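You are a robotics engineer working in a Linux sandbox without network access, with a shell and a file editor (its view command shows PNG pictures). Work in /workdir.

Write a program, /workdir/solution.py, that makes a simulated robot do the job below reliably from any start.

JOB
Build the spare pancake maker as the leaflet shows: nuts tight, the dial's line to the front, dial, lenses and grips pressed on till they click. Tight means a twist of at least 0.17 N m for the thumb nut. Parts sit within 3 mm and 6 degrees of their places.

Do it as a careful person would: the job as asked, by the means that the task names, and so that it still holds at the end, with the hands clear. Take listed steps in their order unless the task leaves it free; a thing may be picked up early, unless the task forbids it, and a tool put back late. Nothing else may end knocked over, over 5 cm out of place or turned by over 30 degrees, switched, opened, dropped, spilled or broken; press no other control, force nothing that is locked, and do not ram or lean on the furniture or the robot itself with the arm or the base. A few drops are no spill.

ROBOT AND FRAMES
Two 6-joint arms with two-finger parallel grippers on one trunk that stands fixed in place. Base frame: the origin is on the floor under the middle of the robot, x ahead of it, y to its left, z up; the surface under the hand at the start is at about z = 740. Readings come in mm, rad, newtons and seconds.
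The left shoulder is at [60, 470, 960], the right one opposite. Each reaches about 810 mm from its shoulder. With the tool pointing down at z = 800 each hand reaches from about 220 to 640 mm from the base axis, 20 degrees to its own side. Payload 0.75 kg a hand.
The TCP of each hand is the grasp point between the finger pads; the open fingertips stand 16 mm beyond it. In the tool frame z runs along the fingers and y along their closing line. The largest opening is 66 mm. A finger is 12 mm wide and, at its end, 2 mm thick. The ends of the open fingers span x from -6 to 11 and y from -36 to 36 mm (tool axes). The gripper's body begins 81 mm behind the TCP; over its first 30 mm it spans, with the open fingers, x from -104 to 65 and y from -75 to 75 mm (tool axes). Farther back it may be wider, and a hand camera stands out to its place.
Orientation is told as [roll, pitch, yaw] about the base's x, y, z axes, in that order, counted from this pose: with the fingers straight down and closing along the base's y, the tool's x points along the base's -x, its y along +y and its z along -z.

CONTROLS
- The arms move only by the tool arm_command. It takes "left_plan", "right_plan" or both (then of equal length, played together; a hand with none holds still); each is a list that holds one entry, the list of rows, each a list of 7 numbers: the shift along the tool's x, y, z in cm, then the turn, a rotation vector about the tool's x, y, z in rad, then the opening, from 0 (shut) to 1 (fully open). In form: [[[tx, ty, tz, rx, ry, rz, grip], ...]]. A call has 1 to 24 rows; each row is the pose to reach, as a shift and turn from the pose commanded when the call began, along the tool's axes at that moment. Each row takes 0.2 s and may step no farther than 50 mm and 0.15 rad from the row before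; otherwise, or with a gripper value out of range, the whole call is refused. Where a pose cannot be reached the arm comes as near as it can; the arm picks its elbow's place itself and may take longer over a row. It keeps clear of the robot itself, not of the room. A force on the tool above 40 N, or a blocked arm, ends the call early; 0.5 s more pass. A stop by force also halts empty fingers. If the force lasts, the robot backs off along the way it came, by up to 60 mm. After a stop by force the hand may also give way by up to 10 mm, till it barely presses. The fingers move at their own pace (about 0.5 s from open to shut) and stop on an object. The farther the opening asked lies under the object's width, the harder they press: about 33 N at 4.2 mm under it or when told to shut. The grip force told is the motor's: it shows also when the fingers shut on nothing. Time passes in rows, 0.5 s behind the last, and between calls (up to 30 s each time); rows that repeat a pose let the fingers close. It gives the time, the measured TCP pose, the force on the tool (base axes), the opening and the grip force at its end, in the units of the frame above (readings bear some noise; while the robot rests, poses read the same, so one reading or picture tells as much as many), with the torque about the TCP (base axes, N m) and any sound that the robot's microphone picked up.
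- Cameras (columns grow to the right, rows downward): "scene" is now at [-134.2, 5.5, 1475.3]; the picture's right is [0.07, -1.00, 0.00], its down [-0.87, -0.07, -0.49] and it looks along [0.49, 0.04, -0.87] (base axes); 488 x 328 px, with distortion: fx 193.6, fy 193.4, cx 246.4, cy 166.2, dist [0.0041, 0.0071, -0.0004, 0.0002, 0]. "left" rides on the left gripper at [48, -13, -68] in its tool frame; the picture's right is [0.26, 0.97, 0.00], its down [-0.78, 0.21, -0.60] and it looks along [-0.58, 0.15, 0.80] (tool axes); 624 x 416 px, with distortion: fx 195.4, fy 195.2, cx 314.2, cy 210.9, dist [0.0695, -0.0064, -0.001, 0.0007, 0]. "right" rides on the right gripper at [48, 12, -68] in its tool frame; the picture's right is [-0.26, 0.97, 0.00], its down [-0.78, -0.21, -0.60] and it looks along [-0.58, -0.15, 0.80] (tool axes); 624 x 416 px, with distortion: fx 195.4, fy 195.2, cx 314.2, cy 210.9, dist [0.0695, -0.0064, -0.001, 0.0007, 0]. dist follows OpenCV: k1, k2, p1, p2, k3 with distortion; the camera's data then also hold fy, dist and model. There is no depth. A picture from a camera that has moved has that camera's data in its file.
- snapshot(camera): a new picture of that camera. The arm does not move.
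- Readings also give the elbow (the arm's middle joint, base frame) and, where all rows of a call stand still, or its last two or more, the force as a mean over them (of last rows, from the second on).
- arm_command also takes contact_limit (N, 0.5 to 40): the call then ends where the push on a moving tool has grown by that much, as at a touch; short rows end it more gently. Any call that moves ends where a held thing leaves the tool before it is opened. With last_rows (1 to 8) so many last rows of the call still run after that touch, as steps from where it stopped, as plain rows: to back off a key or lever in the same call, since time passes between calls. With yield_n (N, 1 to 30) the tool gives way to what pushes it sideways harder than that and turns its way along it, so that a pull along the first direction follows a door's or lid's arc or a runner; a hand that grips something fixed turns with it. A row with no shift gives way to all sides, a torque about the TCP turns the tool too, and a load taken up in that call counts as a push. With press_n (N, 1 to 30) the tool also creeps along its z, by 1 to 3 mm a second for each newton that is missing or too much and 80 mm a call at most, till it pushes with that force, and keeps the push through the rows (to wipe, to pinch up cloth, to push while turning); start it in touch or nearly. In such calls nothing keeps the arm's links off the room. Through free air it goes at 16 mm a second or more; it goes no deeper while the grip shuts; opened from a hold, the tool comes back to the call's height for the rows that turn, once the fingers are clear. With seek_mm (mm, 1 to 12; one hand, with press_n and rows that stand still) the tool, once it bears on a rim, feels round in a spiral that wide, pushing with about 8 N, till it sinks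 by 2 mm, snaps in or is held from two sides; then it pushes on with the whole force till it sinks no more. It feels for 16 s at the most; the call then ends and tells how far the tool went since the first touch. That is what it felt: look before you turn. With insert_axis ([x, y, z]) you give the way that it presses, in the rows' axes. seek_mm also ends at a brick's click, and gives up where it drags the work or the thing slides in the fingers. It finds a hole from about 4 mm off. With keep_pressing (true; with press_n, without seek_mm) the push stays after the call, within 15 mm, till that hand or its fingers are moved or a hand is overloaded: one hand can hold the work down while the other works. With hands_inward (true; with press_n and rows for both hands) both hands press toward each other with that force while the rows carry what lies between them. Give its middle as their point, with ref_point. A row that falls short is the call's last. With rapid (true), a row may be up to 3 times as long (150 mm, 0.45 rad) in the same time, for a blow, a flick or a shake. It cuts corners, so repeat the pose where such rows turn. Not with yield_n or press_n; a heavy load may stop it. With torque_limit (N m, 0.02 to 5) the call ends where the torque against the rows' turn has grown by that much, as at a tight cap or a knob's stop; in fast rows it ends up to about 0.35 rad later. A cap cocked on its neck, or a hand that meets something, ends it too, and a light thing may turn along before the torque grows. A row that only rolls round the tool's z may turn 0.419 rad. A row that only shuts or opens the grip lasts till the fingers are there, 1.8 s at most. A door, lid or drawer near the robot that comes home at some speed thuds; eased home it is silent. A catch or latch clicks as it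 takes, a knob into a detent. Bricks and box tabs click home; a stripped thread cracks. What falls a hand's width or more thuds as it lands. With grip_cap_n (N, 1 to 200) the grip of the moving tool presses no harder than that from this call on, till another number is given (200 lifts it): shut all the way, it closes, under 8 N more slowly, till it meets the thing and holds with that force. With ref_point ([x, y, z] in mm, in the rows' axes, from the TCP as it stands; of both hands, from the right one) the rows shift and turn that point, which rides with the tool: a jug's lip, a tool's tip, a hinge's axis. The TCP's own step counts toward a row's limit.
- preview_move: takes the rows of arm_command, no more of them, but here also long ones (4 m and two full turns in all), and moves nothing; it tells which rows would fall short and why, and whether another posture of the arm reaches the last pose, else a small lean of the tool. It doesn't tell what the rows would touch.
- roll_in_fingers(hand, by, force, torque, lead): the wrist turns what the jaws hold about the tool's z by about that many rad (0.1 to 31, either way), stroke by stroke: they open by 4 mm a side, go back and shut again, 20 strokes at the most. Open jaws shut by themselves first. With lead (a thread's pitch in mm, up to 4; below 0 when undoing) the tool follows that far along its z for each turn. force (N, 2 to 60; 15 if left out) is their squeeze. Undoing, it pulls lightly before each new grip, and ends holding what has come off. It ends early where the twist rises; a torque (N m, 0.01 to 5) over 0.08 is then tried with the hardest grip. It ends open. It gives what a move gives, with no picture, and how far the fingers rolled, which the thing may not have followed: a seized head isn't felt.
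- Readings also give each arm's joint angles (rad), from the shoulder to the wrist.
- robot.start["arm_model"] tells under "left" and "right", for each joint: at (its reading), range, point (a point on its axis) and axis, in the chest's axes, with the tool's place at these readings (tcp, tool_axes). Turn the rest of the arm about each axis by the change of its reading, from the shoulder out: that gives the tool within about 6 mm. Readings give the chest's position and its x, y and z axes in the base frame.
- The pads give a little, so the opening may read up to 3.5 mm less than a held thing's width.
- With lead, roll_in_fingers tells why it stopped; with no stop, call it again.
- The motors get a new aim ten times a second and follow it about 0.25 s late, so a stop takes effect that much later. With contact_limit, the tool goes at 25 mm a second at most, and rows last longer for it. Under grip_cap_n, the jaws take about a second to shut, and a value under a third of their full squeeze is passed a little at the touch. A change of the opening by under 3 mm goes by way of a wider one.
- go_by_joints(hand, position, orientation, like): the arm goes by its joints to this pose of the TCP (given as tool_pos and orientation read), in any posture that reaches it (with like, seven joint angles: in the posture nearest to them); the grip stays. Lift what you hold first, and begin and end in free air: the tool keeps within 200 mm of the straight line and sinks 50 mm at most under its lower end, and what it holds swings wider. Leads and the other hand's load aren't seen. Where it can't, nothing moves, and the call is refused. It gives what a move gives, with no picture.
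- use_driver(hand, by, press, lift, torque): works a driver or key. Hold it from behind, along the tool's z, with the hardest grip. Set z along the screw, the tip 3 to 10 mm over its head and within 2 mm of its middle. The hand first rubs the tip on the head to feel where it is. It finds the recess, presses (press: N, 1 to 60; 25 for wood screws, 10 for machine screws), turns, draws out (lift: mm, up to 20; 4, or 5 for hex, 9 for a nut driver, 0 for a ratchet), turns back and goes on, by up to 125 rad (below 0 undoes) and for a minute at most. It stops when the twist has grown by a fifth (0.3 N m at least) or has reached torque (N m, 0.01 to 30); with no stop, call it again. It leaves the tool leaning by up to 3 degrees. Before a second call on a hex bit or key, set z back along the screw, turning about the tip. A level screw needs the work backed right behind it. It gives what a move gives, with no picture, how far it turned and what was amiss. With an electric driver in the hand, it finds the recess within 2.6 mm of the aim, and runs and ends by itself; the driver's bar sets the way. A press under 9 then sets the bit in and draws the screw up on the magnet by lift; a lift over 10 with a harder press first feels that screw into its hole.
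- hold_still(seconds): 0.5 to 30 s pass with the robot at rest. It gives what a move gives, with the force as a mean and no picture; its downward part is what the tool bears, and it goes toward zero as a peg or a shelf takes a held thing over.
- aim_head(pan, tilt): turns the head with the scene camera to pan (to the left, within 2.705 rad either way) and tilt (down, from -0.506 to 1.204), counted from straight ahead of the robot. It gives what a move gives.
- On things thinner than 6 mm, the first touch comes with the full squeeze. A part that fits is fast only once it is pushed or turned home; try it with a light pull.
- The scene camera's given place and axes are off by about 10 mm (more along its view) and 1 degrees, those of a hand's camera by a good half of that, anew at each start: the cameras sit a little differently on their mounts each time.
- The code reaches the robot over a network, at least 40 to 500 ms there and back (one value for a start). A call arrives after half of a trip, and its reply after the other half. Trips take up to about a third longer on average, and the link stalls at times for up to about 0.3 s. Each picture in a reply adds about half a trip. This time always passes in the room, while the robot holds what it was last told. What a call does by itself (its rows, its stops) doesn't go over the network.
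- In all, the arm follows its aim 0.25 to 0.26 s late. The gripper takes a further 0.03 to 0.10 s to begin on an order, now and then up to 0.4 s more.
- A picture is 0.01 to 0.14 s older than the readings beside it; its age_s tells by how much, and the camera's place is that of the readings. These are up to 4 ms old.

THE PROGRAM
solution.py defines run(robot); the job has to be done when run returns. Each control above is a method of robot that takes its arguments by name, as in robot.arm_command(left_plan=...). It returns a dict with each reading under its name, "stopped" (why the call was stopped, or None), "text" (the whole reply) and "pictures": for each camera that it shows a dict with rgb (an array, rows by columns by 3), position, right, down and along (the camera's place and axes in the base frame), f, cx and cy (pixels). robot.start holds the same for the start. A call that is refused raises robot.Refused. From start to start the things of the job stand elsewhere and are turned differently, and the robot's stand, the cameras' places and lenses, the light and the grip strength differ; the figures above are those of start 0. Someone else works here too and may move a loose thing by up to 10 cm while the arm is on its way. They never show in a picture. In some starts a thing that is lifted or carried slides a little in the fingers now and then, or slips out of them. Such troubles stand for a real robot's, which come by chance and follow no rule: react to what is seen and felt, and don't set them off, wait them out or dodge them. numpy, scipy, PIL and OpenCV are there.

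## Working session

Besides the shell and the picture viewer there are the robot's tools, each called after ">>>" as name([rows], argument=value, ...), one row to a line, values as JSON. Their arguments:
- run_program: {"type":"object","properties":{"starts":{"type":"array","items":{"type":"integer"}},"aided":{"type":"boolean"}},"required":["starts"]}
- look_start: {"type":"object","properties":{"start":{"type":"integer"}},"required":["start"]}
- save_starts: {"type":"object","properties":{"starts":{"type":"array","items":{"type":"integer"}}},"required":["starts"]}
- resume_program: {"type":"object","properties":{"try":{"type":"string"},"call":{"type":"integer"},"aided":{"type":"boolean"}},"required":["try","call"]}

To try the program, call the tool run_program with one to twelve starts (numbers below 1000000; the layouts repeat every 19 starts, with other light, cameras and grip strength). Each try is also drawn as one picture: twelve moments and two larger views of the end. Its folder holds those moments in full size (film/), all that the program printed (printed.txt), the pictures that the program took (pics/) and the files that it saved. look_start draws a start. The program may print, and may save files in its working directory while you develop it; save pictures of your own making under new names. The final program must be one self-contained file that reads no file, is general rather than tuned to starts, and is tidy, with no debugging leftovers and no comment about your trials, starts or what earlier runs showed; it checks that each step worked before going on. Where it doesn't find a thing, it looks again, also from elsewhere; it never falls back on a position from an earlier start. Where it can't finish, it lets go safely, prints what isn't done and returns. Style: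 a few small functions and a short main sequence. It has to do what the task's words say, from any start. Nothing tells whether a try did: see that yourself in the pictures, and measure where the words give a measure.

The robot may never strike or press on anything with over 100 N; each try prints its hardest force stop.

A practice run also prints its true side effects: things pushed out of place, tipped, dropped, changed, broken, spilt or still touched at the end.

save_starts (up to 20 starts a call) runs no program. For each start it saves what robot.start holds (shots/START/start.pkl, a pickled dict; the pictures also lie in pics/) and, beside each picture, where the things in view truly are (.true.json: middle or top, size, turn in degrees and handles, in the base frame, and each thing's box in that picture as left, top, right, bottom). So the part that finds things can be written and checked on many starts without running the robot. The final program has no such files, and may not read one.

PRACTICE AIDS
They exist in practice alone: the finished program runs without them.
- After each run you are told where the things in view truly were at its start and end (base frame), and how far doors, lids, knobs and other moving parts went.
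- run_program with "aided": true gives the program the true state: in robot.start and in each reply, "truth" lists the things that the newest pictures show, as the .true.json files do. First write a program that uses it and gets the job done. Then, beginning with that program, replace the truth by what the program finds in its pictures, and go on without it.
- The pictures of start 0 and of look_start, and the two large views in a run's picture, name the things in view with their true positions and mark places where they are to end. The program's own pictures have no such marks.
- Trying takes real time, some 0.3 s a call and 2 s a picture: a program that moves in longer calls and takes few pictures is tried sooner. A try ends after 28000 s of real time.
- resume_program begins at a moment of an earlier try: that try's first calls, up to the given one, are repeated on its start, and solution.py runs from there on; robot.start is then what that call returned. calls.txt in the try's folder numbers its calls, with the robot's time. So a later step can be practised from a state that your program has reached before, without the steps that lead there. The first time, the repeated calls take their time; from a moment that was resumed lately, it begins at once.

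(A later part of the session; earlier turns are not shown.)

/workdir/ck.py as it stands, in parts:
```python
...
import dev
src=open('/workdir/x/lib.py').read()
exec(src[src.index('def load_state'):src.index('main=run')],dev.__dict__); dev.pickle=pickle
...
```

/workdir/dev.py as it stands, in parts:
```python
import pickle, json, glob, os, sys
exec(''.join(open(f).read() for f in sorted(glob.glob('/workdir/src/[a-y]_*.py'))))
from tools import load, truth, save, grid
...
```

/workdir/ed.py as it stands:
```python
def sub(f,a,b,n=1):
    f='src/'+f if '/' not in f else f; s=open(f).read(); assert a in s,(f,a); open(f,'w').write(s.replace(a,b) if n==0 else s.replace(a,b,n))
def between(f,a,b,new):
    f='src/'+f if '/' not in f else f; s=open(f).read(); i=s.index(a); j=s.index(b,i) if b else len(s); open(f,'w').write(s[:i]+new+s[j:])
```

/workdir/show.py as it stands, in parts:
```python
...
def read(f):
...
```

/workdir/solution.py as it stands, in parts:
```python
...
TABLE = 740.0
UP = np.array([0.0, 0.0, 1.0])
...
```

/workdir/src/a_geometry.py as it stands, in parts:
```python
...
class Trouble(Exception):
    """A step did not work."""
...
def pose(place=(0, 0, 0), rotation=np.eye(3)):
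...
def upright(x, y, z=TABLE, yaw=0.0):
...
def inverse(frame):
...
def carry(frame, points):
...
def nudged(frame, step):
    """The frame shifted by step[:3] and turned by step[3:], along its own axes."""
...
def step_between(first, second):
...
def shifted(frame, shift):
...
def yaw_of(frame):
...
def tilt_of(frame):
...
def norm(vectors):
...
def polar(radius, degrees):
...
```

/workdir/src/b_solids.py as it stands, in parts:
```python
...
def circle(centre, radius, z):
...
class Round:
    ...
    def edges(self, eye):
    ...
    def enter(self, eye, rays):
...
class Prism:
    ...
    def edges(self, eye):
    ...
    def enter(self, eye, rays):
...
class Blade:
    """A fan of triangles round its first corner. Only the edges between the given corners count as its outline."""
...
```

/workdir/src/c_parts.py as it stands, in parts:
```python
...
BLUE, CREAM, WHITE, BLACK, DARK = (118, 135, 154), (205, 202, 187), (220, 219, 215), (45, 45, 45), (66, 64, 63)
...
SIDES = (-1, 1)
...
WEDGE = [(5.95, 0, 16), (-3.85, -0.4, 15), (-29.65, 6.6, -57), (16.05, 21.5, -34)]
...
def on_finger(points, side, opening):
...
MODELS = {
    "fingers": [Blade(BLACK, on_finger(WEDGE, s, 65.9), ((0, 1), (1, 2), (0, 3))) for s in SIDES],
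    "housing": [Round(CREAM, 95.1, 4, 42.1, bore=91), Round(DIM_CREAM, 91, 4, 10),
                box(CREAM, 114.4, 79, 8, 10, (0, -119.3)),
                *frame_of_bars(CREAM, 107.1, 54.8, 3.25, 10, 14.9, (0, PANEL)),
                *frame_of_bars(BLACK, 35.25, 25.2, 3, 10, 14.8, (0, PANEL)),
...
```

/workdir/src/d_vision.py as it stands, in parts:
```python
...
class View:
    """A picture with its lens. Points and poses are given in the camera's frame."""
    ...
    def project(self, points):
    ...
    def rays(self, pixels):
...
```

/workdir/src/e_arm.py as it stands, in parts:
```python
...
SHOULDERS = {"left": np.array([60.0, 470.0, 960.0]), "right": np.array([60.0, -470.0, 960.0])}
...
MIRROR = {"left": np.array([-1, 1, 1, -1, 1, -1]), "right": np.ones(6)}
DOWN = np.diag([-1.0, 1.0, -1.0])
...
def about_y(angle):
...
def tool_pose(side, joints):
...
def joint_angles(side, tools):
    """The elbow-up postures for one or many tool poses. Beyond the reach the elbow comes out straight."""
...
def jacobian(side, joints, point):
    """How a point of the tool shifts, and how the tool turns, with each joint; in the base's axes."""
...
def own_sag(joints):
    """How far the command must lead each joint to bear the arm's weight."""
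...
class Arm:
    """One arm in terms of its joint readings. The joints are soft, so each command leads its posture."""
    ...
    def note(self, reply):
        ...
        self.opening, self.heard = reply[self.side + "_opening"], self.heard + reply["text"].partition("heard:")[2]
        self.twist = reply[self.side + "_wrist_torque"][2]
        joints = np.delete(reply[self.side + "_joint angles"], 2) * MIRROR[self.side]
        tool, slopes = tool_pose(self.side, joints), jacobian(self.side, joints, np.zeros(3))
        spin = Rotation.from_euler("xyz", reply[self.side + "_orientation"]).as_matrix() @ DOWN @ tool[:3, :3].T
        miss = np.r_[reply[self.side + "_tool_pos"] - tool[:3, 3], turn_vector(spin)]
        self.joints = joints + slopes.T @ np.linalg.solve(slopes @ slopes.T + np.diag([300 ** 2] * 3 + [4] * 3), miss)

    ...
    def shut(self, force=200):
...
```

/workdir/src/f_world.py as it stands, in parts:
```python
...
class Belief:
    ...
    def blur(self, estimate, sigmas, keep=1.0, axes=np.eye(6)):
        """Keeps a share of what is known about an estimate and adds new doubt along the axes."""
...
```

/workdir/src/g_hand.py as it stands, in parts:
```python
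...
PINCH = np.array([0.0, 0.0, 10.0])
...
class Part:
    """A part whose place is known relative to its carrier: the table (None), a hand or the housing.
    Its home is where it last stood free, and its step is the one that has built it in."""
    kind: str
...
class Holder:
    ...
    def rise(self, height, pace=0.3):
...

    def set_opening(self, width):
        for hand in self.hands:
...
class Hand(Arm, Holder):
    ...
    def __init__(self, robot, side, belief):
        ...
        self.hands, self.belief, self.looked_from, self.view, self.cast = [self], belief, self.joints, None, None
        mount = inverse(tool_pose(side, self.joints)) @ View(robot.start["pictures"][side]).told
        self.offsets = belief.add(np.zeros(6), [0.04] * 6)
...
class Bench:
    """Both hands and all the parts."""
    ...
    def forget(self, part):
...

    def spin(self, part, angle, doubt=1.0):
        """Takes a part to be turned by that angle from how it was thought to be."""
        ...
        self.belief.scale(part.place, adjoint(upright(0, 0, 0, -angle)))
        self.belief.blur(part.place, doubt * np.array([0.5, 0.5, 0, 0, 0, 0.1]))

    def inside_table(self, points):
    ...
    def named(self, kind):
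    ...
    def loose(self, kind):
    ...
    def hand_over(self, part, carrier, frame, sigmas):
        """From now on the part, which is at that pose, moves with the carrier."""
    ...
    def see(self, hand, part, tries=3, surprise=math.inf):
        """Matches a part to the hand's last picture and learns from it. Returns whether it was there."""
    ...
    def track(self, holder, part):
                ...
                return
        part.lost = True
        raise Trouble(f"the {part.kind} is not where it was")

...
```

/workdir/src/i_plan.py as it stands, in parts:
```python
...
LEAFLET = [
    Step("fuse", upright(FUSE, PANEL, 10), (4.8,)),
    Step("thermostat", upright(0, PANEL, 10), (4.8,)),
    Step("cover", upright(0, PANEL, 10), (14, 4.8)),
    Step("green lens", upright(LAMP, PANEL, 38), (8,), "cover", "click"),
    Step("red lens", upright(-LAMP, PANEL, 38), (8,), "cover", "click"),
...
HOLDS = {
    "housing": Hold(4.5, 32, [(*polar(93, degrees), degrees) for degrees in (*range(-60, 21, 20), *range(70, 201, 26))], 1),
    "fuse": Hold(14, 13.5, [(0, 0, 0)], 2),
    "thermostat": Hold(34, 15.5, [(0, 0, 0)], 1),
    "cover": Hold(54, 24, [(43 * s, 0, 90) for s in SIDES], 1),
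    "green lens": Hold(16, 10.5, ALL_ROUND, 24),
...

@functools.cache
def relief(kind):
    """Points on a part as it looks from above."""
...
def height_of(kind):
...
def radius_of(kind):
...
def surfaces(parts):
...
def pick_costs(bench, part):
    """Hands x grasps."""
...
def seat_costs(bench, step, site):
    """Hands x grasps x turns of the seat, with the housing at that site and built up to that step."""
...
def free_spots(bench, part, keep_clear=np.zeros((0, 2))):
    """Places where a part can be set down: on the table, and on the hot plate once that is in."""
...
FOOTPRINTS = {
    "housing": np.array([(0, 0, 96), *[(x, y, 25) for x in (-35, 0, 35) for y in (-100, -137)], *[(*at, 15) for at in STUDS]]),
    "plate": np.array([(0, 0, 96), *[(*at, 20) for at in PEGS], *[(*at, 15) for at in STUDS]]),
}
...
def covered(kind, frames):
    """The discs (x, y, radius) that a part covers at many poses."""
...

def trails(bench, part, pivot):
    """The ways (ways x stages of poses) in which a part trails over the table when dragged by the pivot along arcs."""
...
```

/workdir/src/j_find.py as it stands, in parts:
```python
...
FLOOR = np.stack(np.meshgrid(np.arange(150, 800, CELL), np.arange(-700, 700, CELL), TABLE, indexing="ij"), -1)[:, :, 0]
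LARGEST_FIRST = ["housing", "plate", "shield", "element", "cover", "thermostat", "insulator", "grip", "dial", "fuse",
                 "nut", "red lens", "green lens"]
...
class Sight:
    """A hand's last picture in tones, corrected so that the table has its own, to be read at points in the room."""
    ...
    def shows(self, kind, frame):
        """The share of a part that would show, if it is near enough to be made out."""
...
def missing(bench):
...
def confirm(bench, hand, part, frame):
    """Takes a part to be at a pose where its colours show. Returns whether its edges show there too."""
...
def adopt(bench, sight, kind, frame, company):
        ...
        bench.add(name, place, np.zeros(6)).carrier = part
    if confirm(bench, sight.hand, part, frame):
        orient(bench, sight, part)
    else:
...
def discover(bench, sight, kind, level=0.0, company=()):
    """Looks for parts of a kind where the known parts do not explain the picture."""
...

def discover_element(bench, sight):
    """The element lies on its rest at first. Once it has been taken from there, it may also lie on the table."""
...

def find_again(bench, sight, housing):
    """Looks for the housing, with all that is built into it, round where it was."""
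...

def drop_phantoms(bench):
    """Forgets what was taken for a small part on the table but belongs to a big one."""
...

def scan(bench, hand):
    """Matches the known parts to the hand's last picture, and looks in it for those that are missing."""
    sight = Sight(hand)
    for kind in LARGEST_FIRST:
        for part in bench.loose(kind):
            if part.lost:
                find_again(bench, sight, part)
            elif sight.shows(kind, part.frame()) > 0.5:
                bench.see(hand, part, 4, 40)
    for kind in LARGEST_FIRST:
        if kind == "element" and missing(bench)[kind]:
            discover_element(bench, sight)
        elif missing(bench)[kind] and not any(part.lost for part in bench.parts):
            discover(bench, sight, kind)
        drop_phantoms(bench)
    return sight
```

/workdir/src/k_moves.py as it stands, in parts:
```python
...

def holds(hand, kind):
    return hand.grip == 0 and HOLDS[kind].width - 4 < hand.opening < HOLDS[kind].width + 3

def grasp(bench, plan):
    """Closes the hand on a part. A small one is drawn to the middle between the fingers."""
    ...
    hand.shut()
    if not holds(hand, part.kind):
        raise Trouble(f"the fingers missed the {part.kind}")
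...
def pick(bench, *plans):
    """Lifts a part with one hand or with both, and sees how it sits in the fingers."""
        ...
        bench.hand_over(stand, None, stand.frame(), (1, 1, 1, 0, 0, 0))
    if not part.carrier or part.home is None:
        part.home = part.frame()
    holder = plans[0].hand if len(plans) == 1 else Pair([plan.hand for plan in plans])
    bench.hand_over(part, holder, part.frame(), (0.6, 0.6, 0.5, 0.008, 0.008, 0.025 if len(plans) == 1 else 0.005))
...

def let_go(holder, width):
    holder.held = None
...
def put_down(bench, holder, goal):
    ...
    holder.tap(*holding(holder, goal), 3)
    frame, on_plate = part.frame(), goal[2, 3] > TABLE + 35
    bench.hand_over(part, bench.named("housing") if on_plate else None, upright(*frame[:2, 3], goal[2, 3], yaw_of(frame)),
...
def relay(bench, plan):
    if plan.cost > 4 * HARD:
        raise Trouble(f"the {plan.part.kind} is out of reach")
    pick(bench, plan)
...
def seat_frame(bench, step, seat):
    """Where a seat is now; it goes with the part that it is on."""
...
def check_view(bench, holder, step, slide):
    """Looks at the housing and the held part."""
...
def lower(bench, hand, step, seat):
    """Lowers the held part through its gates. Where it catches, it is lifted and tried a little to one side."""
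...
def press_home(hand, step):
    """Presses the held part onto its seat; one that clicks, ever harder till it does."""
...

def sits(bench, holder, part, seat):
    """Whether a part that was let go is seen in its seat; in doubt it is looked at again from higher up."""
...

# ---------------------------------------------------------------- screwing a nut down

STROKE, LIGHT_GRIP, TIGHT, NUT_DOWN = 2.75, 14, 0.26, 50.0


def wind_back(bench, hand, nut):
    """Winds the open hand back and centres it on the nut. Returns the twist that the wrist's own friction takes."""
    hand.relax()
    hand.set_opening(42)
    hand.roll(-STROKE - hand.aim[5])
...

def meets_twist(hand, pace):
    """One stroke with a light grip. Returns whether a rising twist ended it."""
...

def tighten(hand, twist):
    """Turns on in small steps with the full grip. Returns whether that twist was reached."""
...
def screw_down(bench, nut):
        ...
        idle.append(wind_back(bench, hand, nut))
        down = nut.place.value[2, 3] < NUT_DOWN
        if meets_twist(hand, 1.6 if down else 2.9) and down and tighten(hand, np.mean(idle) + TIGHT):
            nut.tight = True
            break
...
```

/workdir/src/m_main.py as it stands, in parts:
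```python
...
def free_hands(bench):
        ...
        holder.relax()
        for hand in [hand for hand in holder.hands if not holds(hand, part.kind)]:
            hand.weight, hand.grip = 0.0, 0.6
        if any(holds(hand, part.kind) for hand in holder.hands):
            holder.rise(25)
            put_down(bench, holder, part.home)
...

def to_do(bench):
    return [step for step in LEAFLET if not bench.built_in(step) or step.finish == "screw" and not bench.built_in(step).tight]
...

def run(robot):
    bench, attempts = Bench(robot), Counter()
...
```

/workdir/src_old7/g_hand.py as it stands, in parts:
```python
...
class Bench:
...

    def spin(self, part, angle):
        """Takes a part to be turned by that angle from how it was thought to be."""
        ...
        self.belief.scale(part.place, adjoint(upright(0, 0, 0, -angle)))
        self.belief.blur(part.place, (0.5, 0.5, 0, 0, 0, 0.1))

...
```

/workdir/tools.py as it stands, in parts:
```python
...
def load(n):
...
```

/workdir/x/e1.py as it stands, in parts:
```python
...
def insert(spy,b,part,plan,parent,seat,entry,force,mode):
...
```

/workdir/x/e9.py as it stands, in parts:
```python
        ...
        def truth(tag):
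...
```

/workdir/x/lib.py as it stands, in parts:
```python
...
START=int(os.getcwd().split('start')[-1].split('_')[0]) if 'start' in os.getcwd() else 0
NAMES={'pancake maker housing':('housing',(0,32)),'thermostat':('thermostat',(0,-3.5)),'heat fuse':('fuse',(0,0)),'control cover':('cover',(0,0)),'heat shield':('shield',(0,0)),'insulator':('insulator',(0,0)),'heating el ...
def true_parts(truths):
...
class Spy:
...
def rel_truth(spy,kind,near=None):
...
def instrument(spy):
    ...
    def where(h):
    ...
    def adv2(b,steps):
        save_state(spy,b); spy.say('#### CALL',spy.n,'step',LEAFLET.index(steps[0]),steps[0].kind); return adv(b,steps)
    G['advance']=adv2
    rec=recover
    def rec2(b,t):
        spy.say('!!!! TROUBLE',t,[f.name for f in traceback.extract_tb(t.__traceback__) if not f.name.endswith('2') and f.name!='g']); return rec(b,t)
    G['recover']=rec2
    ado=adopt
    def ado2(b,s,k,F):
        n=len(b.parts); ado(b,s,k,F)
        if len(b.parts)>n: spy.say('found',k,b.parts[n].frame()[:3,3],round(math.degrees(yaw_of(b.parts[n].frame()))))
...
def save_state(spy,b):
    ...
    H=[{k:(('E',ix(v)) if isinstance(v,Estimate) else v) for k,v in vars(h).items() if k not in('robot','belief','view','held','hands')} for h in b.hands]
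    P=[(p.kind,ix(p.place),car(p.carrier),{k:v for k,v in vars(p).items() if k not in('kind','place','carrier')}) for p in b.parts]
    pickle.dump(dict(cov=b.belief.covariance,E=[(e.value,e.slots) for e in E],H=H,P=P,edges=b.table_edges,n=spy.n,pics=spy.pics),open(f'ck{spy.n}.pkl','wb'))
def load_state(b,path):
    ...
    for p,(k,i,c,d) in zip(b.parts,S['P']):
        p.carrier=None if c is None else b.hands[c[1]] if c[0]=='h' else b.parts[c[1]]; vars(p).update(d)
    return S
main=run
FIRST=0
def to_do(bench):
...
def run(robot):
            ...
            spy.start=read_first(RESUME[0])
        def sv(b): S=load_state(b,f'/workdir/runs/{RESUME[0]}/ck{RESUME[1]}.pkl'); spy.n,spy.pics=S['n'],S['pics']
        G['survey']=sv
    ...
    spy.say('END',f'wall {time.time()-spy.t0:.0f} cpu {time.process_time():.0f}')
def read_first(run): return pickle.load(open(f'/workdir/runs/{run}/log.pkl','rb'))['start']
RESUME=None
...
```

```bash
cd /workdir && cat > p1.py <<'EOF'
from ed import *
sub('g_hand.py','def spin(self, part, angle, doubt=1.0):','def spin(self, part, angle):')
sub('g_hand.py','self.belief.blur(part.place, doubt * np.array([0.5, 0.5, 0, 0, 0, 0.1]))','self.belief.blur(part.place, (0.5, 0.5, 0, 0, 0, 0.1))')
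sub('g_hand.py','        part.lost = True\n        raise','        (part.carrier if part.step else part).lost = True\n        raise')
sub('g_hand.py','Its home is where it last stood free','Its home is where it was last picked up')
between('k_moves.py','def sits(','# ---------------------------------------------------------------- screwing','''def sits(bench, holder, part):
    """Whether a part that was let go is seen in its seat; in doubt it is looked at again from higher up."""
    for again in (False, True):
        if again:
            holder.rise(30)
        check_view(bench, holder, part.step, 0)
        part.lost = not any([bench.see(hand, part, 4) for hand in holder.hands])
        miss = step_between(seat_frame(bench, part.step, part.step.seat), part.frame())
        if not part.lost and norm(miss[:2]) < 2.6 and abs(miss[2]) < 2.6 and norm(miss[3:]) < 0.1:
            return True
    return False


def fit_part(bench, plans, step):
    """Takes a part to its seat and checks that it is there. A click is proof of that."""
    holder, part, seat = pick(bench, *plans), plans[0].part, plans[0].goal
    holder.heard = ""
    lower(bench, holder, step, seat)
    press_home(holder, step)
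    bench.hand_over(part, bench.named("housing"), part.frame() @ inverse(seat) @ step.seat, (0.8, 0.8, 1.0, 0.02, 0.02, 0.02))
    part.step = step
    let_go(holder, HOLDS[part.kind].width)
    if not sits(bench, holder, part) and step.finish != "click":
        part.step = None
        raise Trouble(f"the {part.kind} does not sit right")
    part.lost = False


''')
sub('k_moves.py','''    if not part.carrier or part.home is None:
        part.home = part.frame()
''','''    part.home = part.frame()
''')
between('k_moves.py','def holds(hand, kind):','def grasp(','')
sub('k_moves.py','if not holds(hand, part.kind):','if not -4 < hand.opening - HOLDS[part.kind].width < 2:')
between('k_moves.py','    frame, on_plate =','    let_go(holder','''    frame = upright(*part.frame()[:2, 3], goal[2, 3], yaw_of(part.frame()))
    bench.hand_over(part, bench.under(part), frame, (1, 1, 0.2, 0.002, 0.002, 0.04))
''')
sub('k_moves.py','bench.under(part)','under(bench, part, ["housing"])')
sub('i_plan.py','def trails(','''def under(bench, part, kinds):
    """The big part of those kinds that covers the place of a part, if any."""
    for big in [big for big in bench.parts if big.kind in kinds and big is not part]:
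        discs = covered(big.kind, big.frame())
        if (norm(discs[:, :2] - part.frame()[:2, 3]) < discs[:, 2]).any():
            return big


def trails(''')
between('j_find.py','def drop_phantoms(',None,'''def scan(bench, hand):
    """Matches the known parts to the hand's last picture, and looks in it for those that are missing.
    What was taken for a small part on the table, but belongs to a big one, is forgotten."""
    sight = Sight(hand)
    for kind in LARGEST_FIRST:
        for part in bench.loose(kind):
            if part.lost:
                find_again(bench, sight, part)
            elif sight.shows(kind, part.frame()) > 0.5:
                bench.see(hand, part, 4, 40)
    for kind in LARGEST_FIRST * (not any(part.lost for part in bench.parts)):
        for part in bench.loose(kind):
            if kind not in FOOTPRINTS and not part.carrier and under(bench, part, FOOTPRINTS):
                bench.forget(part)
        if missing(bench)[kind]:
            (discover_element if kind == "element" else discover)(bench, sight, kind)
    return sight
''')
between('j_find.py','def discover_element(','def find_again','''def discover_element(bench, sight, kind):
    """The element lies on its rest at first. Once it has been taken from there, it may also lie on the table."""
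    level, taken = height_of("rest"), bench.loose("rest")
    discover(bench, sight, kind, level, [] if taken else [("rest", pose(-UP * level))])
    if taken and missing(bench)[kind]:
        discover(bench, sight, kind)


''')
sub('j_find.py','''    if confirm(bench, sight.hand, part, frame):
        orient''','''    if (kind in FOOTPRINTS or not under(bench, part, FOOTPRINTS)) and confirm(bench, sight.hand, part, frame):
        orient''')
between('k_moves.py','STROKE, LIGHT_GRIP','\n\n\ndef wind_back','STROKE, LIGHT_GRIP, NEARLY_DOWN = 2.75, 14, 49.2\nSEATED, TIGHT = 0.14, 0.26')
between('k_moves.py','def meets_twist(','def tighten(','''def meets_twist(hand, stride, twist):
    """One stroke with a light grip, in strides. Returns whether a rising twist ended it."""
    hand.shut(LIGHT_GRIP)
    try:
        while hand.aim[5] < STROKE - 0.1 and hand.twist < twist:
            hand.roll(min(stride, STROKE - hand.aim[5]), min(1.7 * stride, 2.9), torque_limit=SEATED)
    except Halt:
        return True
    return hand.twist >= twist


''')
between('k_moves.py','        down = nut.place','            nut.tight = True','''        if nut.place.value[2, 3] > NEARLY_DOWN:
            meets_twist(hand, 3, math.inf)
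        elif meets_twist(hand, 0.92, np.mean(idle) + SEATED) and tighten(hand, np.mean(idle) + TIGHT):
''')
between('m_main.py','        for hand in [hand for hand in holder.hands if not holds','            holder.rise(25)','''        empty = [hand for hand in holder.hands if hand.opening < 2]
        for hand in empty:
            hand.weight, hand.grip = 0.0, 0.6
        if len(empty) < len(holder.hands):
''')
# dev lib
L='./x/lib.py'
between(L,"    rec=recover\n","    ado=adopt",'''    suc=succeeds
    def suc2(action,b):
        def act(b):
            try: action(b)
            except (Trouble,b.robot.Refused) as t:
                spy.say('!!!! TROUBLE',t,[f.name for f in traceback.extract_tb(t.__traceback__) if not f.name.endswith('2') and f.name not in('g','act')]); spy.troubles.append(str(t))
                spy.say('    truth',[(x['name'],x['centre'],x['tilt']) for x in spy.truth or [] if x['tilt']>4])
                if len(spy.troubles)>MAXT or sum('not found' in x for x in spy.troubles)>0 and action is work: raise SystemError('too many troubles')
                raise
        return suc(act,b)
    G['succeeds']=suc2; spy.troubles=[]
    roll=Arm.roll
    def roll2(h,angle,*a,**k):
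        try: roll(h,angle,*a,**k)
        finally: spy.say('    roll',f'{angle:.2f} q6={h.joints[5]:.2f} twist={h.twist:.2f} defl={(h.aim-h.joints)[5]*10.4:.2f}',h.opening,k)
    Arm.roll=roll2
    def nutsay(tag,b,nut):
        T=[F for k,F in true_parts(spy.truth) if k=='housing']
        spy.say(tag,nut.tight,rel_truth(spy,'nut',nut.step.seat[:3,3]),'est',nut.place.value[:3,3],'housing',T and (T[0][:3,3],round(math.degrees(yaw_of(T[0])))),round(math.degrees(yaw_of(nut.carrier.frame())),1))
    wrapf('wind_back',lambda b,h,nut:nutsay('  NUT',b,nut)); wrapf('screw_down',lambda b,nut:nutsay('FINAL screw',b,nut)); wrapf('find_again',lambda b,s,H:spy.say('find_again',H.lost,H.frame()[:3,3]))
''')
sub(L,"def ado2(b,s,k,F):\n        n=len(b.parts); ado(b,s,k,F)","def ado2(b,s,k,F,*c):\n        n=len(b.parts); ado(b,s,k,F,*c)")
sub(L,"{k:v for k,v in vars(p).items() if k not in('kind','place','carrier')})","{k:(v if k!='step' or not v else LEAFLET.index(v)) for k,v in vars(p).items() if k not in('kind','place','carrier')})")
sub(L,"; vars(p).update(d)\n","; vars(p).update(d)\n        if p.step is not None: p.step=LEAFLET[p.step]\n        if d.get('seat') is not None: p.step=min([s for s in LEAFLET if s.kind==p.kind],key=lambda s:norm(s.seat[:3,3]-p.seat[:3,3]))\n")
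between(L,"def to_do(bench):","def run(robot):",'''MAXT=6
to_do0=to_do
def to_do(bench): return [s for s in to_do0(bench) if LEAFLET.index(s)>=FIRST]
''')
sub(L,"save_state(spy,b); spy.say('#### CALL'","save_state(spy,b); spy.say('#### CALL'")
EOF
python p1.py; echo "" > x/e6.py; cat > mock.py <<'EOF'
"""Offline fake robot. usage: python mock.py START [FIRST=n] [event ...]; events: move:kind:nth_picture_near  slip:kind[:mm of travel]  slide:kind"""
import sys,os,pickle,json,glob,subprocess
N=int(sys.argv[1]); ARGS=sys.argv[2:]
sys.path.insert(0,'/workdir'); from tools import load,truth
START0,TRUTH=load(N),truth(N)
d=f'/workdir/mock/m_start{N}_{"_".join(ARGS).replace(":","-").replace(" ","")}'; os.makedirs(d,exist_ok=True); os.chdir(d)
exec(compile(''.join(open(f).read() for f in sorted(glob.glob('/workdir/src/[a-y]_*.py'))+['/workdir/x/lib.py']),'sol','exec'))
EDGE=[235,205,240,238,245,255,258,250,235,278,205,275,245,243,250,280,295,298,205]
rng=np.random.default_rng(N)
class Thing:
    def __init__(s,kind,F): s.kind,s.F,s.on,s.by,s.step,s.tw=kind,F,None,[],None,0
    def frame(s): return s.on.frame()@s.F if s.on else s.F
class Fake:
    class Refused(Exception): pass
    def __init__(s):
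        s.things=[Thing(k,F) for k,F in true_parts(TRUTH)]
        s.things.append(Thing('rest',shifted(s.get('element').F,-20*UP)))
        s.edge=ConvexHull(np.vstack([[(x,y) for x in (EDGE[N%19],800) for y in (-620,660)]]+[carry(t.F,relief(t.kind))[:,:2] for t in s.things])).equations
        for k in missing(type('B',(),{'parts':[type('P',(),{'kind':t.kind,'lost':False}) for t in s.things]})).elements(): s.things.append(Thing(k,s.free(upright(380,-250),100,13)))
        s.q={h:np.delete(START0[h+'_joint angles'],2)*MIRROR[h] for h in SHOULDERS}; s.cmd={h:tool_pose(h,q) for h,q in s.q.items()}
        s.off={h:rng.normal(0,0.025,6) for h in s.q}; s.open={h:65.9 for h in s.q}; s.hold={h:None for h in s.q}; s.twist={h:0 for h in s.q}; s.t=0; s.heard=''
        s.told={h:inverse(s.cmd[h])@View(START0['pictures'][h]).told for h in s.q}; s.mount={h:nudged(m,rng.normal(0,1,6)*(2,2,3,.004,.004,.004)) for h,m in s.told.items()}
        s.start=START0; s.rays={}; s.events=[a.split(':') for a in ARGS if ':' in a]
    def get(s,k): return next(t for t in s.things if t.kind==k)
    def free(s,F,r,size,me=None):
        P=cKDTree(np.vstack([carry(t.frame(),relief(t.kind))[:,:2] for t in s.things if t is not me and t.on is None]))
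        for k in range(3000):
            G=shifted(F,(*polar(rng.uniform(.4,1)*r,rng.uniform(0,360)),0))@upright(0,0,0,rng.uniform(-.4,.4))
            pts=carry(G,relief(me.kind)[::5])[:,:2] if me else G[None,:2,3]
            if P.query(pts)[0].min()>size+12-k/200 and (pts@s.edge[:,:2].T+s.edge[:,2]).max()<0: return G
        return F
    def tool(s,h): return tool_pose(h,s.q[h]+s.off[h])
    def reply(s,stopped=None):
        r={'stopped':stopped,'t':s.t,'text':'heard: '+s.heard if s.heard else ''}; s.heard=''
        for h,q in s.q.items():
            T=tool_pose(h,q); r.update({h+'_tool_pos':T[:3,3].round(1).tolist(),h+'_orientation':Rotation.from_matrix(T[:3,:3]@DOWN).as_euler('xyz').tolist(),h+'_opening':s.open[h],h+'_joint angles':np.insert(q*MIRROR[h],2,0).tolist(),h+'_wrist_torque':[0,0,s.twist[h]]})
        return r
    def floor(s,t,F):
        H=s.get('housing').frame(); L=inverse(H)@F; steps=[x for x in LEAFLET if x.kind==t.kind and norm(x.seat[:2,3]-L[:2,3])<12]
        if steps:
            x=steps[0]; ok=norm(x.seat[:2,3]-L[:2,3])<1.5 or L[2,3]<x.seat[2,3]+x.gates[-1]-1
            return TABLE+x.seat[2,3]+(0 if ok else x.gates[-1]),x if ok else None
        if s.get('plate').step and norm(L[:2,3])<90: return TABLE+47,None
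        if t.kind=='element' and norm(s.get('rest').F[:2,3]-F[:2,3])<25: return TABLE+20,None
        return TABLE,None
    def release(s,h):
        t,_=s.hold[h]; s.hold[h]=None; t.by.remove(h)
        if t.by or t.step: return
        z,x=s.floor(t,t.F); H=s.get('housing'); t.F=upright(*t.F[:2,3],z,yaw_of(t.F))
        if x: t.step=x; t.F[:2,3]=carry(H.F,x.seat[:3,3])[:2]
        if t is not H and (x or z>TABLE+30): t.on,t.F=H,inverse(H.F)@t.F
    def event(s,name,kind):
        for e in s.events:
            if e[:2]==[name,kind]: return e
    def go(s,h,T,grip):
        q=joint_angles(h,T)
        if norm(step_between(T,tool_pose(h,q))[:3])>2: return 'out of reach'
        q0=s.q[h]; s.q[h]=q-own_sag(q); dq=s.q[h][5]-q0[5]; s.twist[h]=0.06*np.sign(dq) if abs(dq)>1e-3 else s.twist[h]
        if s.hold[h]:
            t,rel=s.hold[h]
            if t.kind=='nut' and t.step:
                z=t.F[2,3]-dq/6.283; t.F=upright(*t.F[:2,3],z,yaw_of(t.F)-dq); t.tw=max(47-z,0)*6.283*0.8; s.twist[h]+=t.tw
            elif t.kind=='housing' or t.kind=='plate' and len(t.by)==1:
                F=s.tool(h)@rel; t.F=upright(*F[:2,3],TABLE,yaw_of(F))
            else:
                F=s.tool(h)@rel; z,x=s.floor(t,F)
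                if F[2,3]<z:
                    if x and x.finish=='click' and z-F[2,3]>3 and not t.tw: s.heard,t.tw='snap',1
                    s.q[h][1]+=(z-F[2,3])/jacobian(h,s.q[h],rel[:3,3])[2,1]; F=s.tool(h)@rel
                t.way+=norm(F[:3,3]-t.F[:3,3])/len(t.by); t.F=F; e=s.event('slip',t.kind)
                if e and t.way>float((e+[20])[2]): s.events.remove(e); s.release(h); s.open[h]=0; return 'the held thing left the tool'
                e=s.event('slide',t.kind)
                if e and t.way>float((e+[20])[2]): s.events.remove(e); s.hold[h]=(t,pose((2,0,3),about_y(0.08))@rel)
            if grip>0: s.release(h)
        if not s.hold[h]:
            was,s.open[h]=s.open[h],min(grip*66,65.9); P=carry(s.tool(h),PINCH)
            for t in s.things if grip==0 and was>0 else ():
                if t.kind in HOLDS and (not t.step or t.kind=='nut') and norm(carry(t.frame(),[(x,y,HOLDS[t.kind].height) for x,y,_ in HOLDS[t.kind].spots])-P).min()<5:
                    if not t.step: t.F,t.on=t.frame(),None
                    s.hold[h]=(t,inverse(s.tool(h))@t.frame()); t.by.append(h); t.way=0; s.open[h]=HOLDS[t.kind].width-1; break
    def arm_command(s,left_plan=None,right_plan=None,grip_cap_n=None,torque_limit=None):
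        P={h:p[0] for h,p in (('left',left_plan),('right',right_plan)) if p}; base=dict(s.cmd); n=len(next(iter(P.values()))); assert 0<n<=24 and all(len(p)==n for p in P.values()); tw0=dict(s.twist)
        noise={h:rng.normal(0,1,6)*(.4,.4,.1,0,0,0)*(np.abs(np.array(p)[:,:5]).max()>1e-6) for h,p in P.items()}
        for k in range(n):
            s.t+=0.2
            for h,p in P.items():
                T=nudged(base[h],np.array(p[k][:6])*(10,10,10,1,1,1)); st=step_between(s.cmd[h],T)
                if norm(st[:3])>50 or norm(st[3:])>(0.419 if np.abs(st[:5]).max()<1e-6 else 0.15): raise s.Refused(f'step {st}')
                s.cmd[h]=T; stop=s.go(h,nudged(T,noise[h]),p[k][6])
                if torque_limit and s.twist[h]-max(tw0[h],0.06)>torque_limit: stop='torque'
                if stop:
                    for g in P: s.cmd[g]=tool_pose(g,s.q[g])
                    return s.reply(stop)
        s.t+=0.7
        for h in P:
            for t in s.things:
                e=s.event('move',t.kind)
                if e and not t.by and not t.step and 'trace' and sum(x.step is not None for x in s.things)>=int((e+[0])[2]) and norm(s.tool(h)[:3,3]-t.frame()[:3,3])<(120 if t.kind not in FOOTPRINTS else 190):
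                    s.events.remove(e); t.F=s.free(t.F,100,0,t); print('moved',t.kind,t.F[:3,3])
        return s.reply()
    def go_by_joints(s,hand,position,orientation,like):
        s.cmd[hand]=pose(position,Rotation.from_euler('xyz',orientation).as_matrix()@DOWN); s.go(hand,s.cmd[hand],0 if s.hold[hand] else s.open[hand]/66); s.t+=1; return s.reply()
    def snapshot(s,camera):
        h=camera; pic=dict(START0['pictures'][h]); V=View(pic)
        if h not in s.rays: s.rays[h]=V.rays(np.stack(np.meshgrid(np.arange(624),np.arange(416)),-1))
        C=s.tool(h)@s.mount[h]; R=s.rays[h]@C[:3,:3].T; eye=C[:3,3]; depth=np.where(R[...,2]<-.01,(TABLE-eye[2])/np.minimum(R[...,2],-.01),1e5)
        P=eye+R*depth[...,None]; im=np.where(((P[...,:2]@s.edge[:,:2].T+s.edge[:,2]).max(-1)<0)[...,None],np.array(BLUE,float),(110.,100,95))
        for solids,F in [(MODELS[t.kind],t.frame()) for t in s.things]+[([Blade(BLACK,on_finger(WEDGE,k,s.open[h]),((0,1),(1,2),(2,3),(0,3))) for k in SIDES],s.tool(h))]:
            for so in solids:
                pts=carry(inverse(C)@F,so.edges(carry(inverse(F),eye))[:,:3]); px=V.project(pts[pts[:,2]>5])
                if not len(px): continue
                (x0,y0),(x1,y1)=np.clip(px.min(0)-3,0,700).astype(int),np.clip(px.max(0)+4,0,700).astype(int); r=R[y0:y1,x0:x1]
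                if not r.size: continue
                e,top=so.enter(carry(inverse(F),eye),r.reshape(-1,3)@F[:3,:3]); e,top=e.reshape(r.shape[:2]),top.reshape(r.shape[:2]); m=e<depth[y0:y1,x0:x1]
                depth[y0:y1,x0:x1][m]=e[m]; im[y0:y1,x0:x1][m]=np.where(top[m],1,.6)[:,None]*np.nan_to_num(so.colour,nan=170+10*(solids.index(so)%3))
        T=tool_pose(h,s.q[h])@s.told[h]; pic.update(rgb=np.clip(cv2.GaussianBlur(im,(0,0),.7)+rng.normal(0,1.5,im.shape),0,255).astype(np.uint8),position=T[:3,3],right=T[:3,0],down=T[:3,1],along=T[:3,2])
        inv={v[0]:(k,v[1]) for k,v in NAMES.items()}
        tr=[dict(name=inv[t.kind][0],centre=carry(t.frame(),(*-np.array(inv[t.kind][1]),0)).tolist(),foot_top_z=[t.frame()[2,3]],yaw=math.degrees(yaw_of(t.frame())),tilt=round(math.degrees(tilt_of(t.frame())))) for t in s.things if t.kind in inv]
        return dict(pictures={h:pic},text='',stopped=None,truth=tr)
for a in ARGS:
    if '=' in a: exec(a)
F=Fake(); run(F)
print(N,ARGS,'t',round(F.t),'unused',F.events,'not in:',[t.kind for t in F.things if not t.step and t.kind not in('housing','rest')],'nuts',[round(t.tw,2) for t in F.things if t.kind=='nut'],'cpu',round(time.process_time()))
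EOF
export OMP_NUM_THREADS=1; (timeout 550 python mock.py 0 > v/m0.txt 2>&1 & timeout 550 python mock.py 3 slip:fuse move:cover slide:dial move:housing:7 > v/m1.txt 2>&1; wait); tail -n 12 v/m0.txt v/m1.txt; for d in mock/*; do grep -E "TROUBLE|Error|line " $d/trace.txt | cut -c1-200 | tail -8; done
```

```text
==> v/m0.txt <==
The pancake maker is built.
0 [] t 1256 unused [] not in: [] nuts [np.float64(0.24), np.float64(0.25)] cpu 130

==> v/m1.txt <==
Setback: an arm halted: the held thing left the tool
moved cover [346.9 337.6 740. ]
Setback: the cover is not where it was
moved housing [431.7  93.7 740. ]
Setback: the housing is not where it was
The pancake maker is built.
3 ['slip:fuse', 'move:cover', 'slide:dial', 'move:housing:7'] t 1188 unused [] not in: [] nuts [np.float64(0.25), np.float64(0.25)] cpu 131
[39 p14 76s] !!!! TROUBLE an arm halted: the held thing left the tool ['work', 'advance', 'fit_part', 'pick', 'rise', 'move', 'play']
[89 p28 162s] !!!! TROUBLE the cover is not where it was ['work', 'advance', 'fit_part', 'pick', 'grasp', 'reach_round', 'track']
[198 p60 327s] !!!! TROUBLE the housing is not where it was ['work', 'advance', 'fit_part', 'sits', 'check_view', 'track']
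```

```bash
cd /workdir && sed -i "s/'cpu',round(time.process_time()))/'cpu',round(time.process_time()),'MB',__import__('resource').getrusage(0).ru_maxrss>>10)/" mock.py && export OMP_NUM_THREADS=1; printf '%s\n' "8 slip:plate slip:element" "16 move:element slip:nut move:plate:9" "11 slip:grip:200 move:housing" "5 move:nut:12 slip:shield" | timeout 570 xargs -P2 -L1 python mock.py 2>&1 | tail -n 40; free -m | head -2
```

```text
Not done: cover, green lens, red lens, dial, shield, insulator, insulator, insulator, element, plate, nut, nut, grip, grip
8 ['slip:plate', 'slip:element'] t 471 unused [['slip', 'plate'], ['slip', 'element']] not in: ['cover', 'shield', 'insulator', 'insulator', 'insulator', 'element', 'plate', 'dial', 'red lens', 'green lens', 'nut', 'grip', 'nut', 'grip'] nuts [0, 0] cpu 58 MB 225
Setback: an arm halted: the held thing left the tool
moved element [588. 438. 760.]
Setback: the element is not where it was
moved plate [ 490.  -309.3  740. ]
Setback: the plate is not where it was
Setback: the nut is not where it was
Not done: nut, nut, grip, grip
16 ['move:element', 'slip:nut', 'move:plate:9'] t 1242 unused [] not in: ['nut', 'grip', 'nut', 'grip'] nuts [0, 0] cpu 132 MB 342
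moved housing [564.4   3.8 740. ]
Setback: the housing is not where it was
Setback: the green lens is not where it was
Setback: an arm halted: the held thing left the tool
The pancake maker is built.
11 ['slip:grip:200', 'move:housing'] t 1280 unused [] not in: [] nuts [np.float64(0.24), np.float64(0.25)] cpu 139 MB 427
Setback: an arm halted: the held thing left the tool
moved nut [455.8 227.6 740. ]
Setback: the nut is not where it was
The pancake maker is built.
5 ['move:nut:12', 'slip:shield'] t 1156 unused [] not in: [] nuts [np.float64(0.24), np.float64(0.25)] cpu 117 MB 337
               total        used        free      shared  buff/cache   available
Mem:            3984         344        3195          13         673        3640
```

```bash
cd /workdir && for d in mock/m_start8_* mock/m_start16_*; do echo $d; grep -E "TROUBLE|== |dragged|Error|line " $d/trace.txt | cut -c1-170 | tail -13; done; grep -B12 "TROUBLE the green" mock/m_start11_*/trace.txt | cut -c1-150
```

```text
mock/m_start8_slip-plate_slip-element
[53 p18 105s] == fit_part ('fuse', 'right', 4.9, ([265.8, -76. , 740. ]), '->', ([ -34., -126., 10.]), 'lean', 0)
[77 p24 152s] == relay ('thermostat', 'left', 9.4, ([373.3, 390.7, 739.9]), '->', ([365., 75., 740.]), 'lean', 0)
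[97 p29 184s] == fit_part ('thermostat', 'right', 6.8, ([365.3, 75. , 740. ]), '->', ([ 0., -126., 10.]), 'lean', 21)
[124 p35 239s] == relay ('cover', 'left', 19.5, ([309.5, 260.3, 740.1]), '->', ([315., 275., 740.]), 'lean', 0)
[142 p40 270s] == relay ('cover', 'left', 19.5, ([315. , 274.4, 740. ]), '->', ([315., 275., 740.]), 'lean', 0)
[158 p45 291s] == relay ('cover', 'left', 19.5, ([315.8, 275.5, 740. ]), '->', ([315., 275., 740.]), 'lean', 0)
[174 p50 312s] == relay ('cover', 'left', 19.5, ([314.9, 275.2, 740. ]), '->', ([315., 275., 740.]), 'lean', 0)
[190 p55 333s] == relay ('cover', 'left', 19.5, ([314.9, 274.6, 740. ]), '->', ([315., 275., 740.]), 'lean', 0)
[206 p60 355s] == relay ('cover', 'left', 19.5, ([314.8, 274.5, 740. ]), '->', ([315., 275., 740.]), 'lean', 0)
[222 p65 376s] == relay ('cover', 'left', 19.5, ([315.3, 274.6, 740. ]), '->', ([315., 275., 740.]), 'lean', 0)
[238 p70 398s] == relay ('cover', 'left', 19.5, ([314.6, 275.2, 740. ]), '->', ([315., 275., 740.]), 'lean', 0)
[254 p75 419s] == relay ('cover', 'left', 19.5, ([314.9, 274. , 740. ]), '->', ([315., 275., 740.]), 'lean', 0)
[271 p80 442s] == relay ('cover', 'left', 19.5, ([315. , 275.4, 740. ]), '->', ([315., 275., 740.]), 'lean', 0)
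mock/m_start16_move-element_slip-nut_move-plate-9
[505 p147 860s] dragged [ 418.4 -156.7 740. ] 121.03409689406972 [ 418.5 -157.2 740. ] 84.76940868693387 121.02935273791768
[505 p147 860s] == fit_part ('plate', 'left', 4.8, ([ 418.4, -156.7, 740. ]), '->', ([ 0., 0., 42.]), 'lean', 7) ('plate', 'right', 2.0, ([ 418.4, -156.7, 740. ]), '->', 
[541 p159 919s] == relay ('nut', 'left', 19.1, ([293.1, 212.4, 740. ]), '->', ([349.7, 106.8, 787.4]), 'lean', 0)
[547 p161 931s] !!!! TROUBLE the nut is not where it was ['work', 'advance', 'relay', 'pick', 'grasp', 'reach_round', 'track']
[591 p175 1032s] == relay ('nut', 'right', 19.4, ([ 414.9, -375.6, 740. ]), '->', ([ 415., -375., 740.]), 'lean', 0)
[608 p180 1058s] == relay ('nut', 'right', 19.4, ([ 414.8, -374.7, 740. ]), '->', ([ 415., -375., 740.]), 'lean', 0)
[624 p185 1080s] == relay ('nut', 'right', 19.4, ([ 415.2, -375.6, 740. ]), '->', ([ 415., -375., 740.]), 'lean', 0)
[640 p190 1102s] == relay ('nut', 'right', 19.4, ([ 415.5, -374.9, 740. ]), '->', ([ 415., -375., 740.]), 'lean', 0)
[656 p195 1124s] == relay ('nut', 'right', 19.4, ([ 415.3, -374.5, 740. ]), '->', ([ 415., -375., 740.]), 'lean', 0)
[672 p200 1146s] == relay ('nut', 'right', 19.4, ([ 415. , -374.7, 740. ]), '->', ([ 415., -375., 740.]), 'lean', 0)
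[688 p205 1168s] == relay ('nut', 'right', 19.4, ([ 415.3, -374.4, 740. ]), '->', ([ 415., -375., 740.]), 'lean', 0)
[705 p210 1191s] == relay ('nut', 'right', 19.4, ([ 415.4, -374.5, 740. ]), '->', ([ 415., -375., 740.]), 'lean', 0)
[721 p215 1213s] == relay ('nut', 'right', 19.4, ([ 414.9, -374.5, 740. ]), '->', ([ 415., -375., 740.]), 'lean', 0)
[188 p55 320s] - check_view
[189 p56 320s] see housing ok q=0.78 n=878 chi=0 [-0. -0. 0.1] [-0. 0. -0.]
[189 p56 320s] see cover ok q=0.94 n=376 chi=32 [ 2.1 -4. -0.1] [ 0. -0.3 0.1]
[189 p56 320s] FINAL cover [-0.1 0.4 -0.1] [0.8 0.1 0.2] truth (([ 0., -126., 10.]), 0, 0) wall 49 cpu 50
[189 p56 320s] #### CALL 189 step 3 green lens
[189 p56 320s] == fit_part ('green lens', 'left', 2.7, ([448.5, 423.4, 740. ]), '->', ([ 36., -126., 38.]), 'lean', 0)
[189 p56 320s] - pick
[189 p56 320s] - grasp
[190 p56 324s] < arm_command [''] None
[191 p57 324s] see green lens NO q=0.00 n=40 chi=0 [ 0. -0. 0.] [0. 0. 0.]
[191 p57 324s] see green lens NO q=0.00 n=40 chi=0 [0. 0. 0.] [0. 0. 0.]
[191 p57 324s] see green lens NO q=0.00 n=40 chi=0 [0. 0. 0.] [0. 0. 0.]
[191 p57 324s] !!!! TROUBLE the green lens is not where it was ['work', 'advance', 'fit_part', 'pick', 'grasp', 'reach_round', 'track']
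```

```bash
cd /workdir && cat > p1.py <<'EOF'
from ed import *
between('i_plan.py','def under(','def trails(','')
sub('i_plan.py','@functools.cache\ndef hand_points','''def under(bench, part):
    """The biggest of the bigger parts that cover the place of a part, if any."""
    for big in sorted(bench.parts, key=lambda big: -radius_of(big.kind)):
        if radius_of(big.kind) > radius_of(part.kind) and norm(surfaces([big])[:, :2] - part.frame()[:2, 3]).min() < 5:
            return big


@functools.cache
def hand_points''')
sub('k_moves.py','under(bench, part, ["housing"])','under(bench, part)')
sub('j_find.py','if kind not in FOOTPRINTS and not part.carrier and under(bench, part, FOOTPRINTS):','if not part.carrier and under(bench, part):')
sub('j_find.py','if (kind in FOOTPRINTS or not under(bench, part, FOOTPRINTS)) and confirm','if not under(bench, part) and confirm')
EOF
python p1.py; cat > ck.py <<'EOF'
import glob,pickle,sys,os
exec(compile(''.join(open(f).read() for f in sorted(glob.glob('/workdir/src/[a-y]_*.py'))+['/workdir/x/lib.py']),'sol','exec'))
def bench_at(pat,n):
    d=glob.glob('/workdir/'+pat+'*')[0]; R=type('R',(),{'start':pickle.load(open(d+'/log.pkl','rb'))['start']})
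    b=Bench(R); load_state(b,f'{d}/ck{n}.pkl'); return b
def draw(b,extra=(),name='v/a.png',s=1.5):
    im=np.full((int(620/s),int(1250/s),3),255,np.uint8); P=lambda p:np.c_[(650-p[:,1])/s,(780-p[:,0])/s].astype(int)
    G=FLOOR.reshape(-1,3); q=P(G[b.inside_table(G)>0]); im[q[:,1].clip(0,len(im)-1),q[:,0].clip(0,im.shape[1]-1)]=(255,230,220)
    for p in b.parts:
        q=P(surfaces([p])); im[q[:,1].clip(0,len(im)-1),q[:,0].clip(0,im.shape[1]-1)]=(90,90,90); cv2.putText(im,p.kind[:4],tuple(map(int,P(p.frame()[None,:3,3])[0])),0,.4,(0,0,255))
    for pts,c in extra:
        for x in P(np.array(pts)): cv2.circle(im,tuple(map(int,x)),2,c,-1)
    for S in SHOULDERS.values(): cv2.circle(im,tuple(map(int,P(S[None])[0])),int(590/s),(0,160,0))
    if name: cv2.imwrite(name,im)
    return im
EOF
cat > t45.py <<'EOF'
from ck import *
ims=[]
for pat,n in (('mock/m_start8_',124),('mock/m_start16_',541)):
    b=bench_at(pat,n); steps=to_do(b); H=b.named('housing').frame(); st=steps[0]
    print(st.kind,H[:3,3],math.degrees(yaw_of(H)),seat_costs(b,st,H).min((1,2)),[pick_costs(b,p).min(1) for p in b.loose(st.kind)],[round(float(seat_costs(b,s,H).min()),1) for s in steps])
    ims.append(draw(b,[(free_spots(b,b.loose(st.kind)[0]),(255,0,0))],None,2))
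cv2.imwrite('v/a.png',np.vstack(ims))
EOF
python t45.py;  grep -E "== (drag|relay)|dragged" mock/m_start16_*/trace.txt | cut -c1-150 | head
```

```text
cover [518.5  32.9 740.1] -3.1536462516827077 [1.2e+08 2.1e+00] [array([7.7e-01, 1.2e+08])] [2.1, 4.3, 2.3, 2.5, 2.7, 2.7, 3.1, 7.1, 1.4, 0.7, 1.7, 120000000.4, 0.7, 120000000.4]
nut [388.4  89.3 740. ] -159.4676872988623 [6.1e-01 1.2e+08] [array([1.2e+08, 7.8e-01]), array([1.7e+01, 1.2e+08])] [0.6, 0.8, 0.8, 0.6]
[95 p31 158s] == relay ('insulator', 'left', 4.3, ([356.5, 41.7, 740. ]), '->', ([415., 300., 740.]), 'lean', 0)
[115 p36 187s] == relay ('nut', 'left', 4.5, ([359.9, -19.4, 740.2]), '->', ([540., 375., 740.]), 'lean', 0)
[128 p39 210s] == relay ('green lens', 'left', 4.8, ([367.3, 101.8, 740. ]), '->', ([340., 300., 740.]), 'lean', 0)
[146 p44 239s] == relay ('nut', 'right', 20.4, ([472.6, -87.6, 740. ]), '->', ([ 440., -150., 740.]), 'lean', 0)
[165 p49 271s] == relay ('nut', 'right', 3.3, ([362.5, -22.9, 740. ]), '->', ([ 365., -150., 740.]), 'lean', 0)
[181 p54 294s] == drag ('housing', 'left', 16.1, ([586.2, 51.9, 740. ]), '->', ([387.6, 88.7, 740. ]), 'lean', 28)
[202 p57 341s] dragged [388. 89.4 740. ] -159.69382481463487 [387.6 88.7 740. ] -88.59059606757562 -159.69226283805423
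[377 p107 621s] == relay ('grip', 'left', 5.5, ([332.7, -80.9, 740.1]), '->', ([440., 250., 740.]), 'lean', 14)
[395 p112 651s] == relay ('nut', 'right', 20.0, ([ 440.9, -150.3, 740. ]), '->', ([ 365., -300., 740.]), 'lean', 0)
[413 p117 679s] == relay ('nut', 'right', 3.5, ([ 365.3, -149.3, 740. ]), '->', ([ 415., -375., 740.]), 'lean', 0)
```

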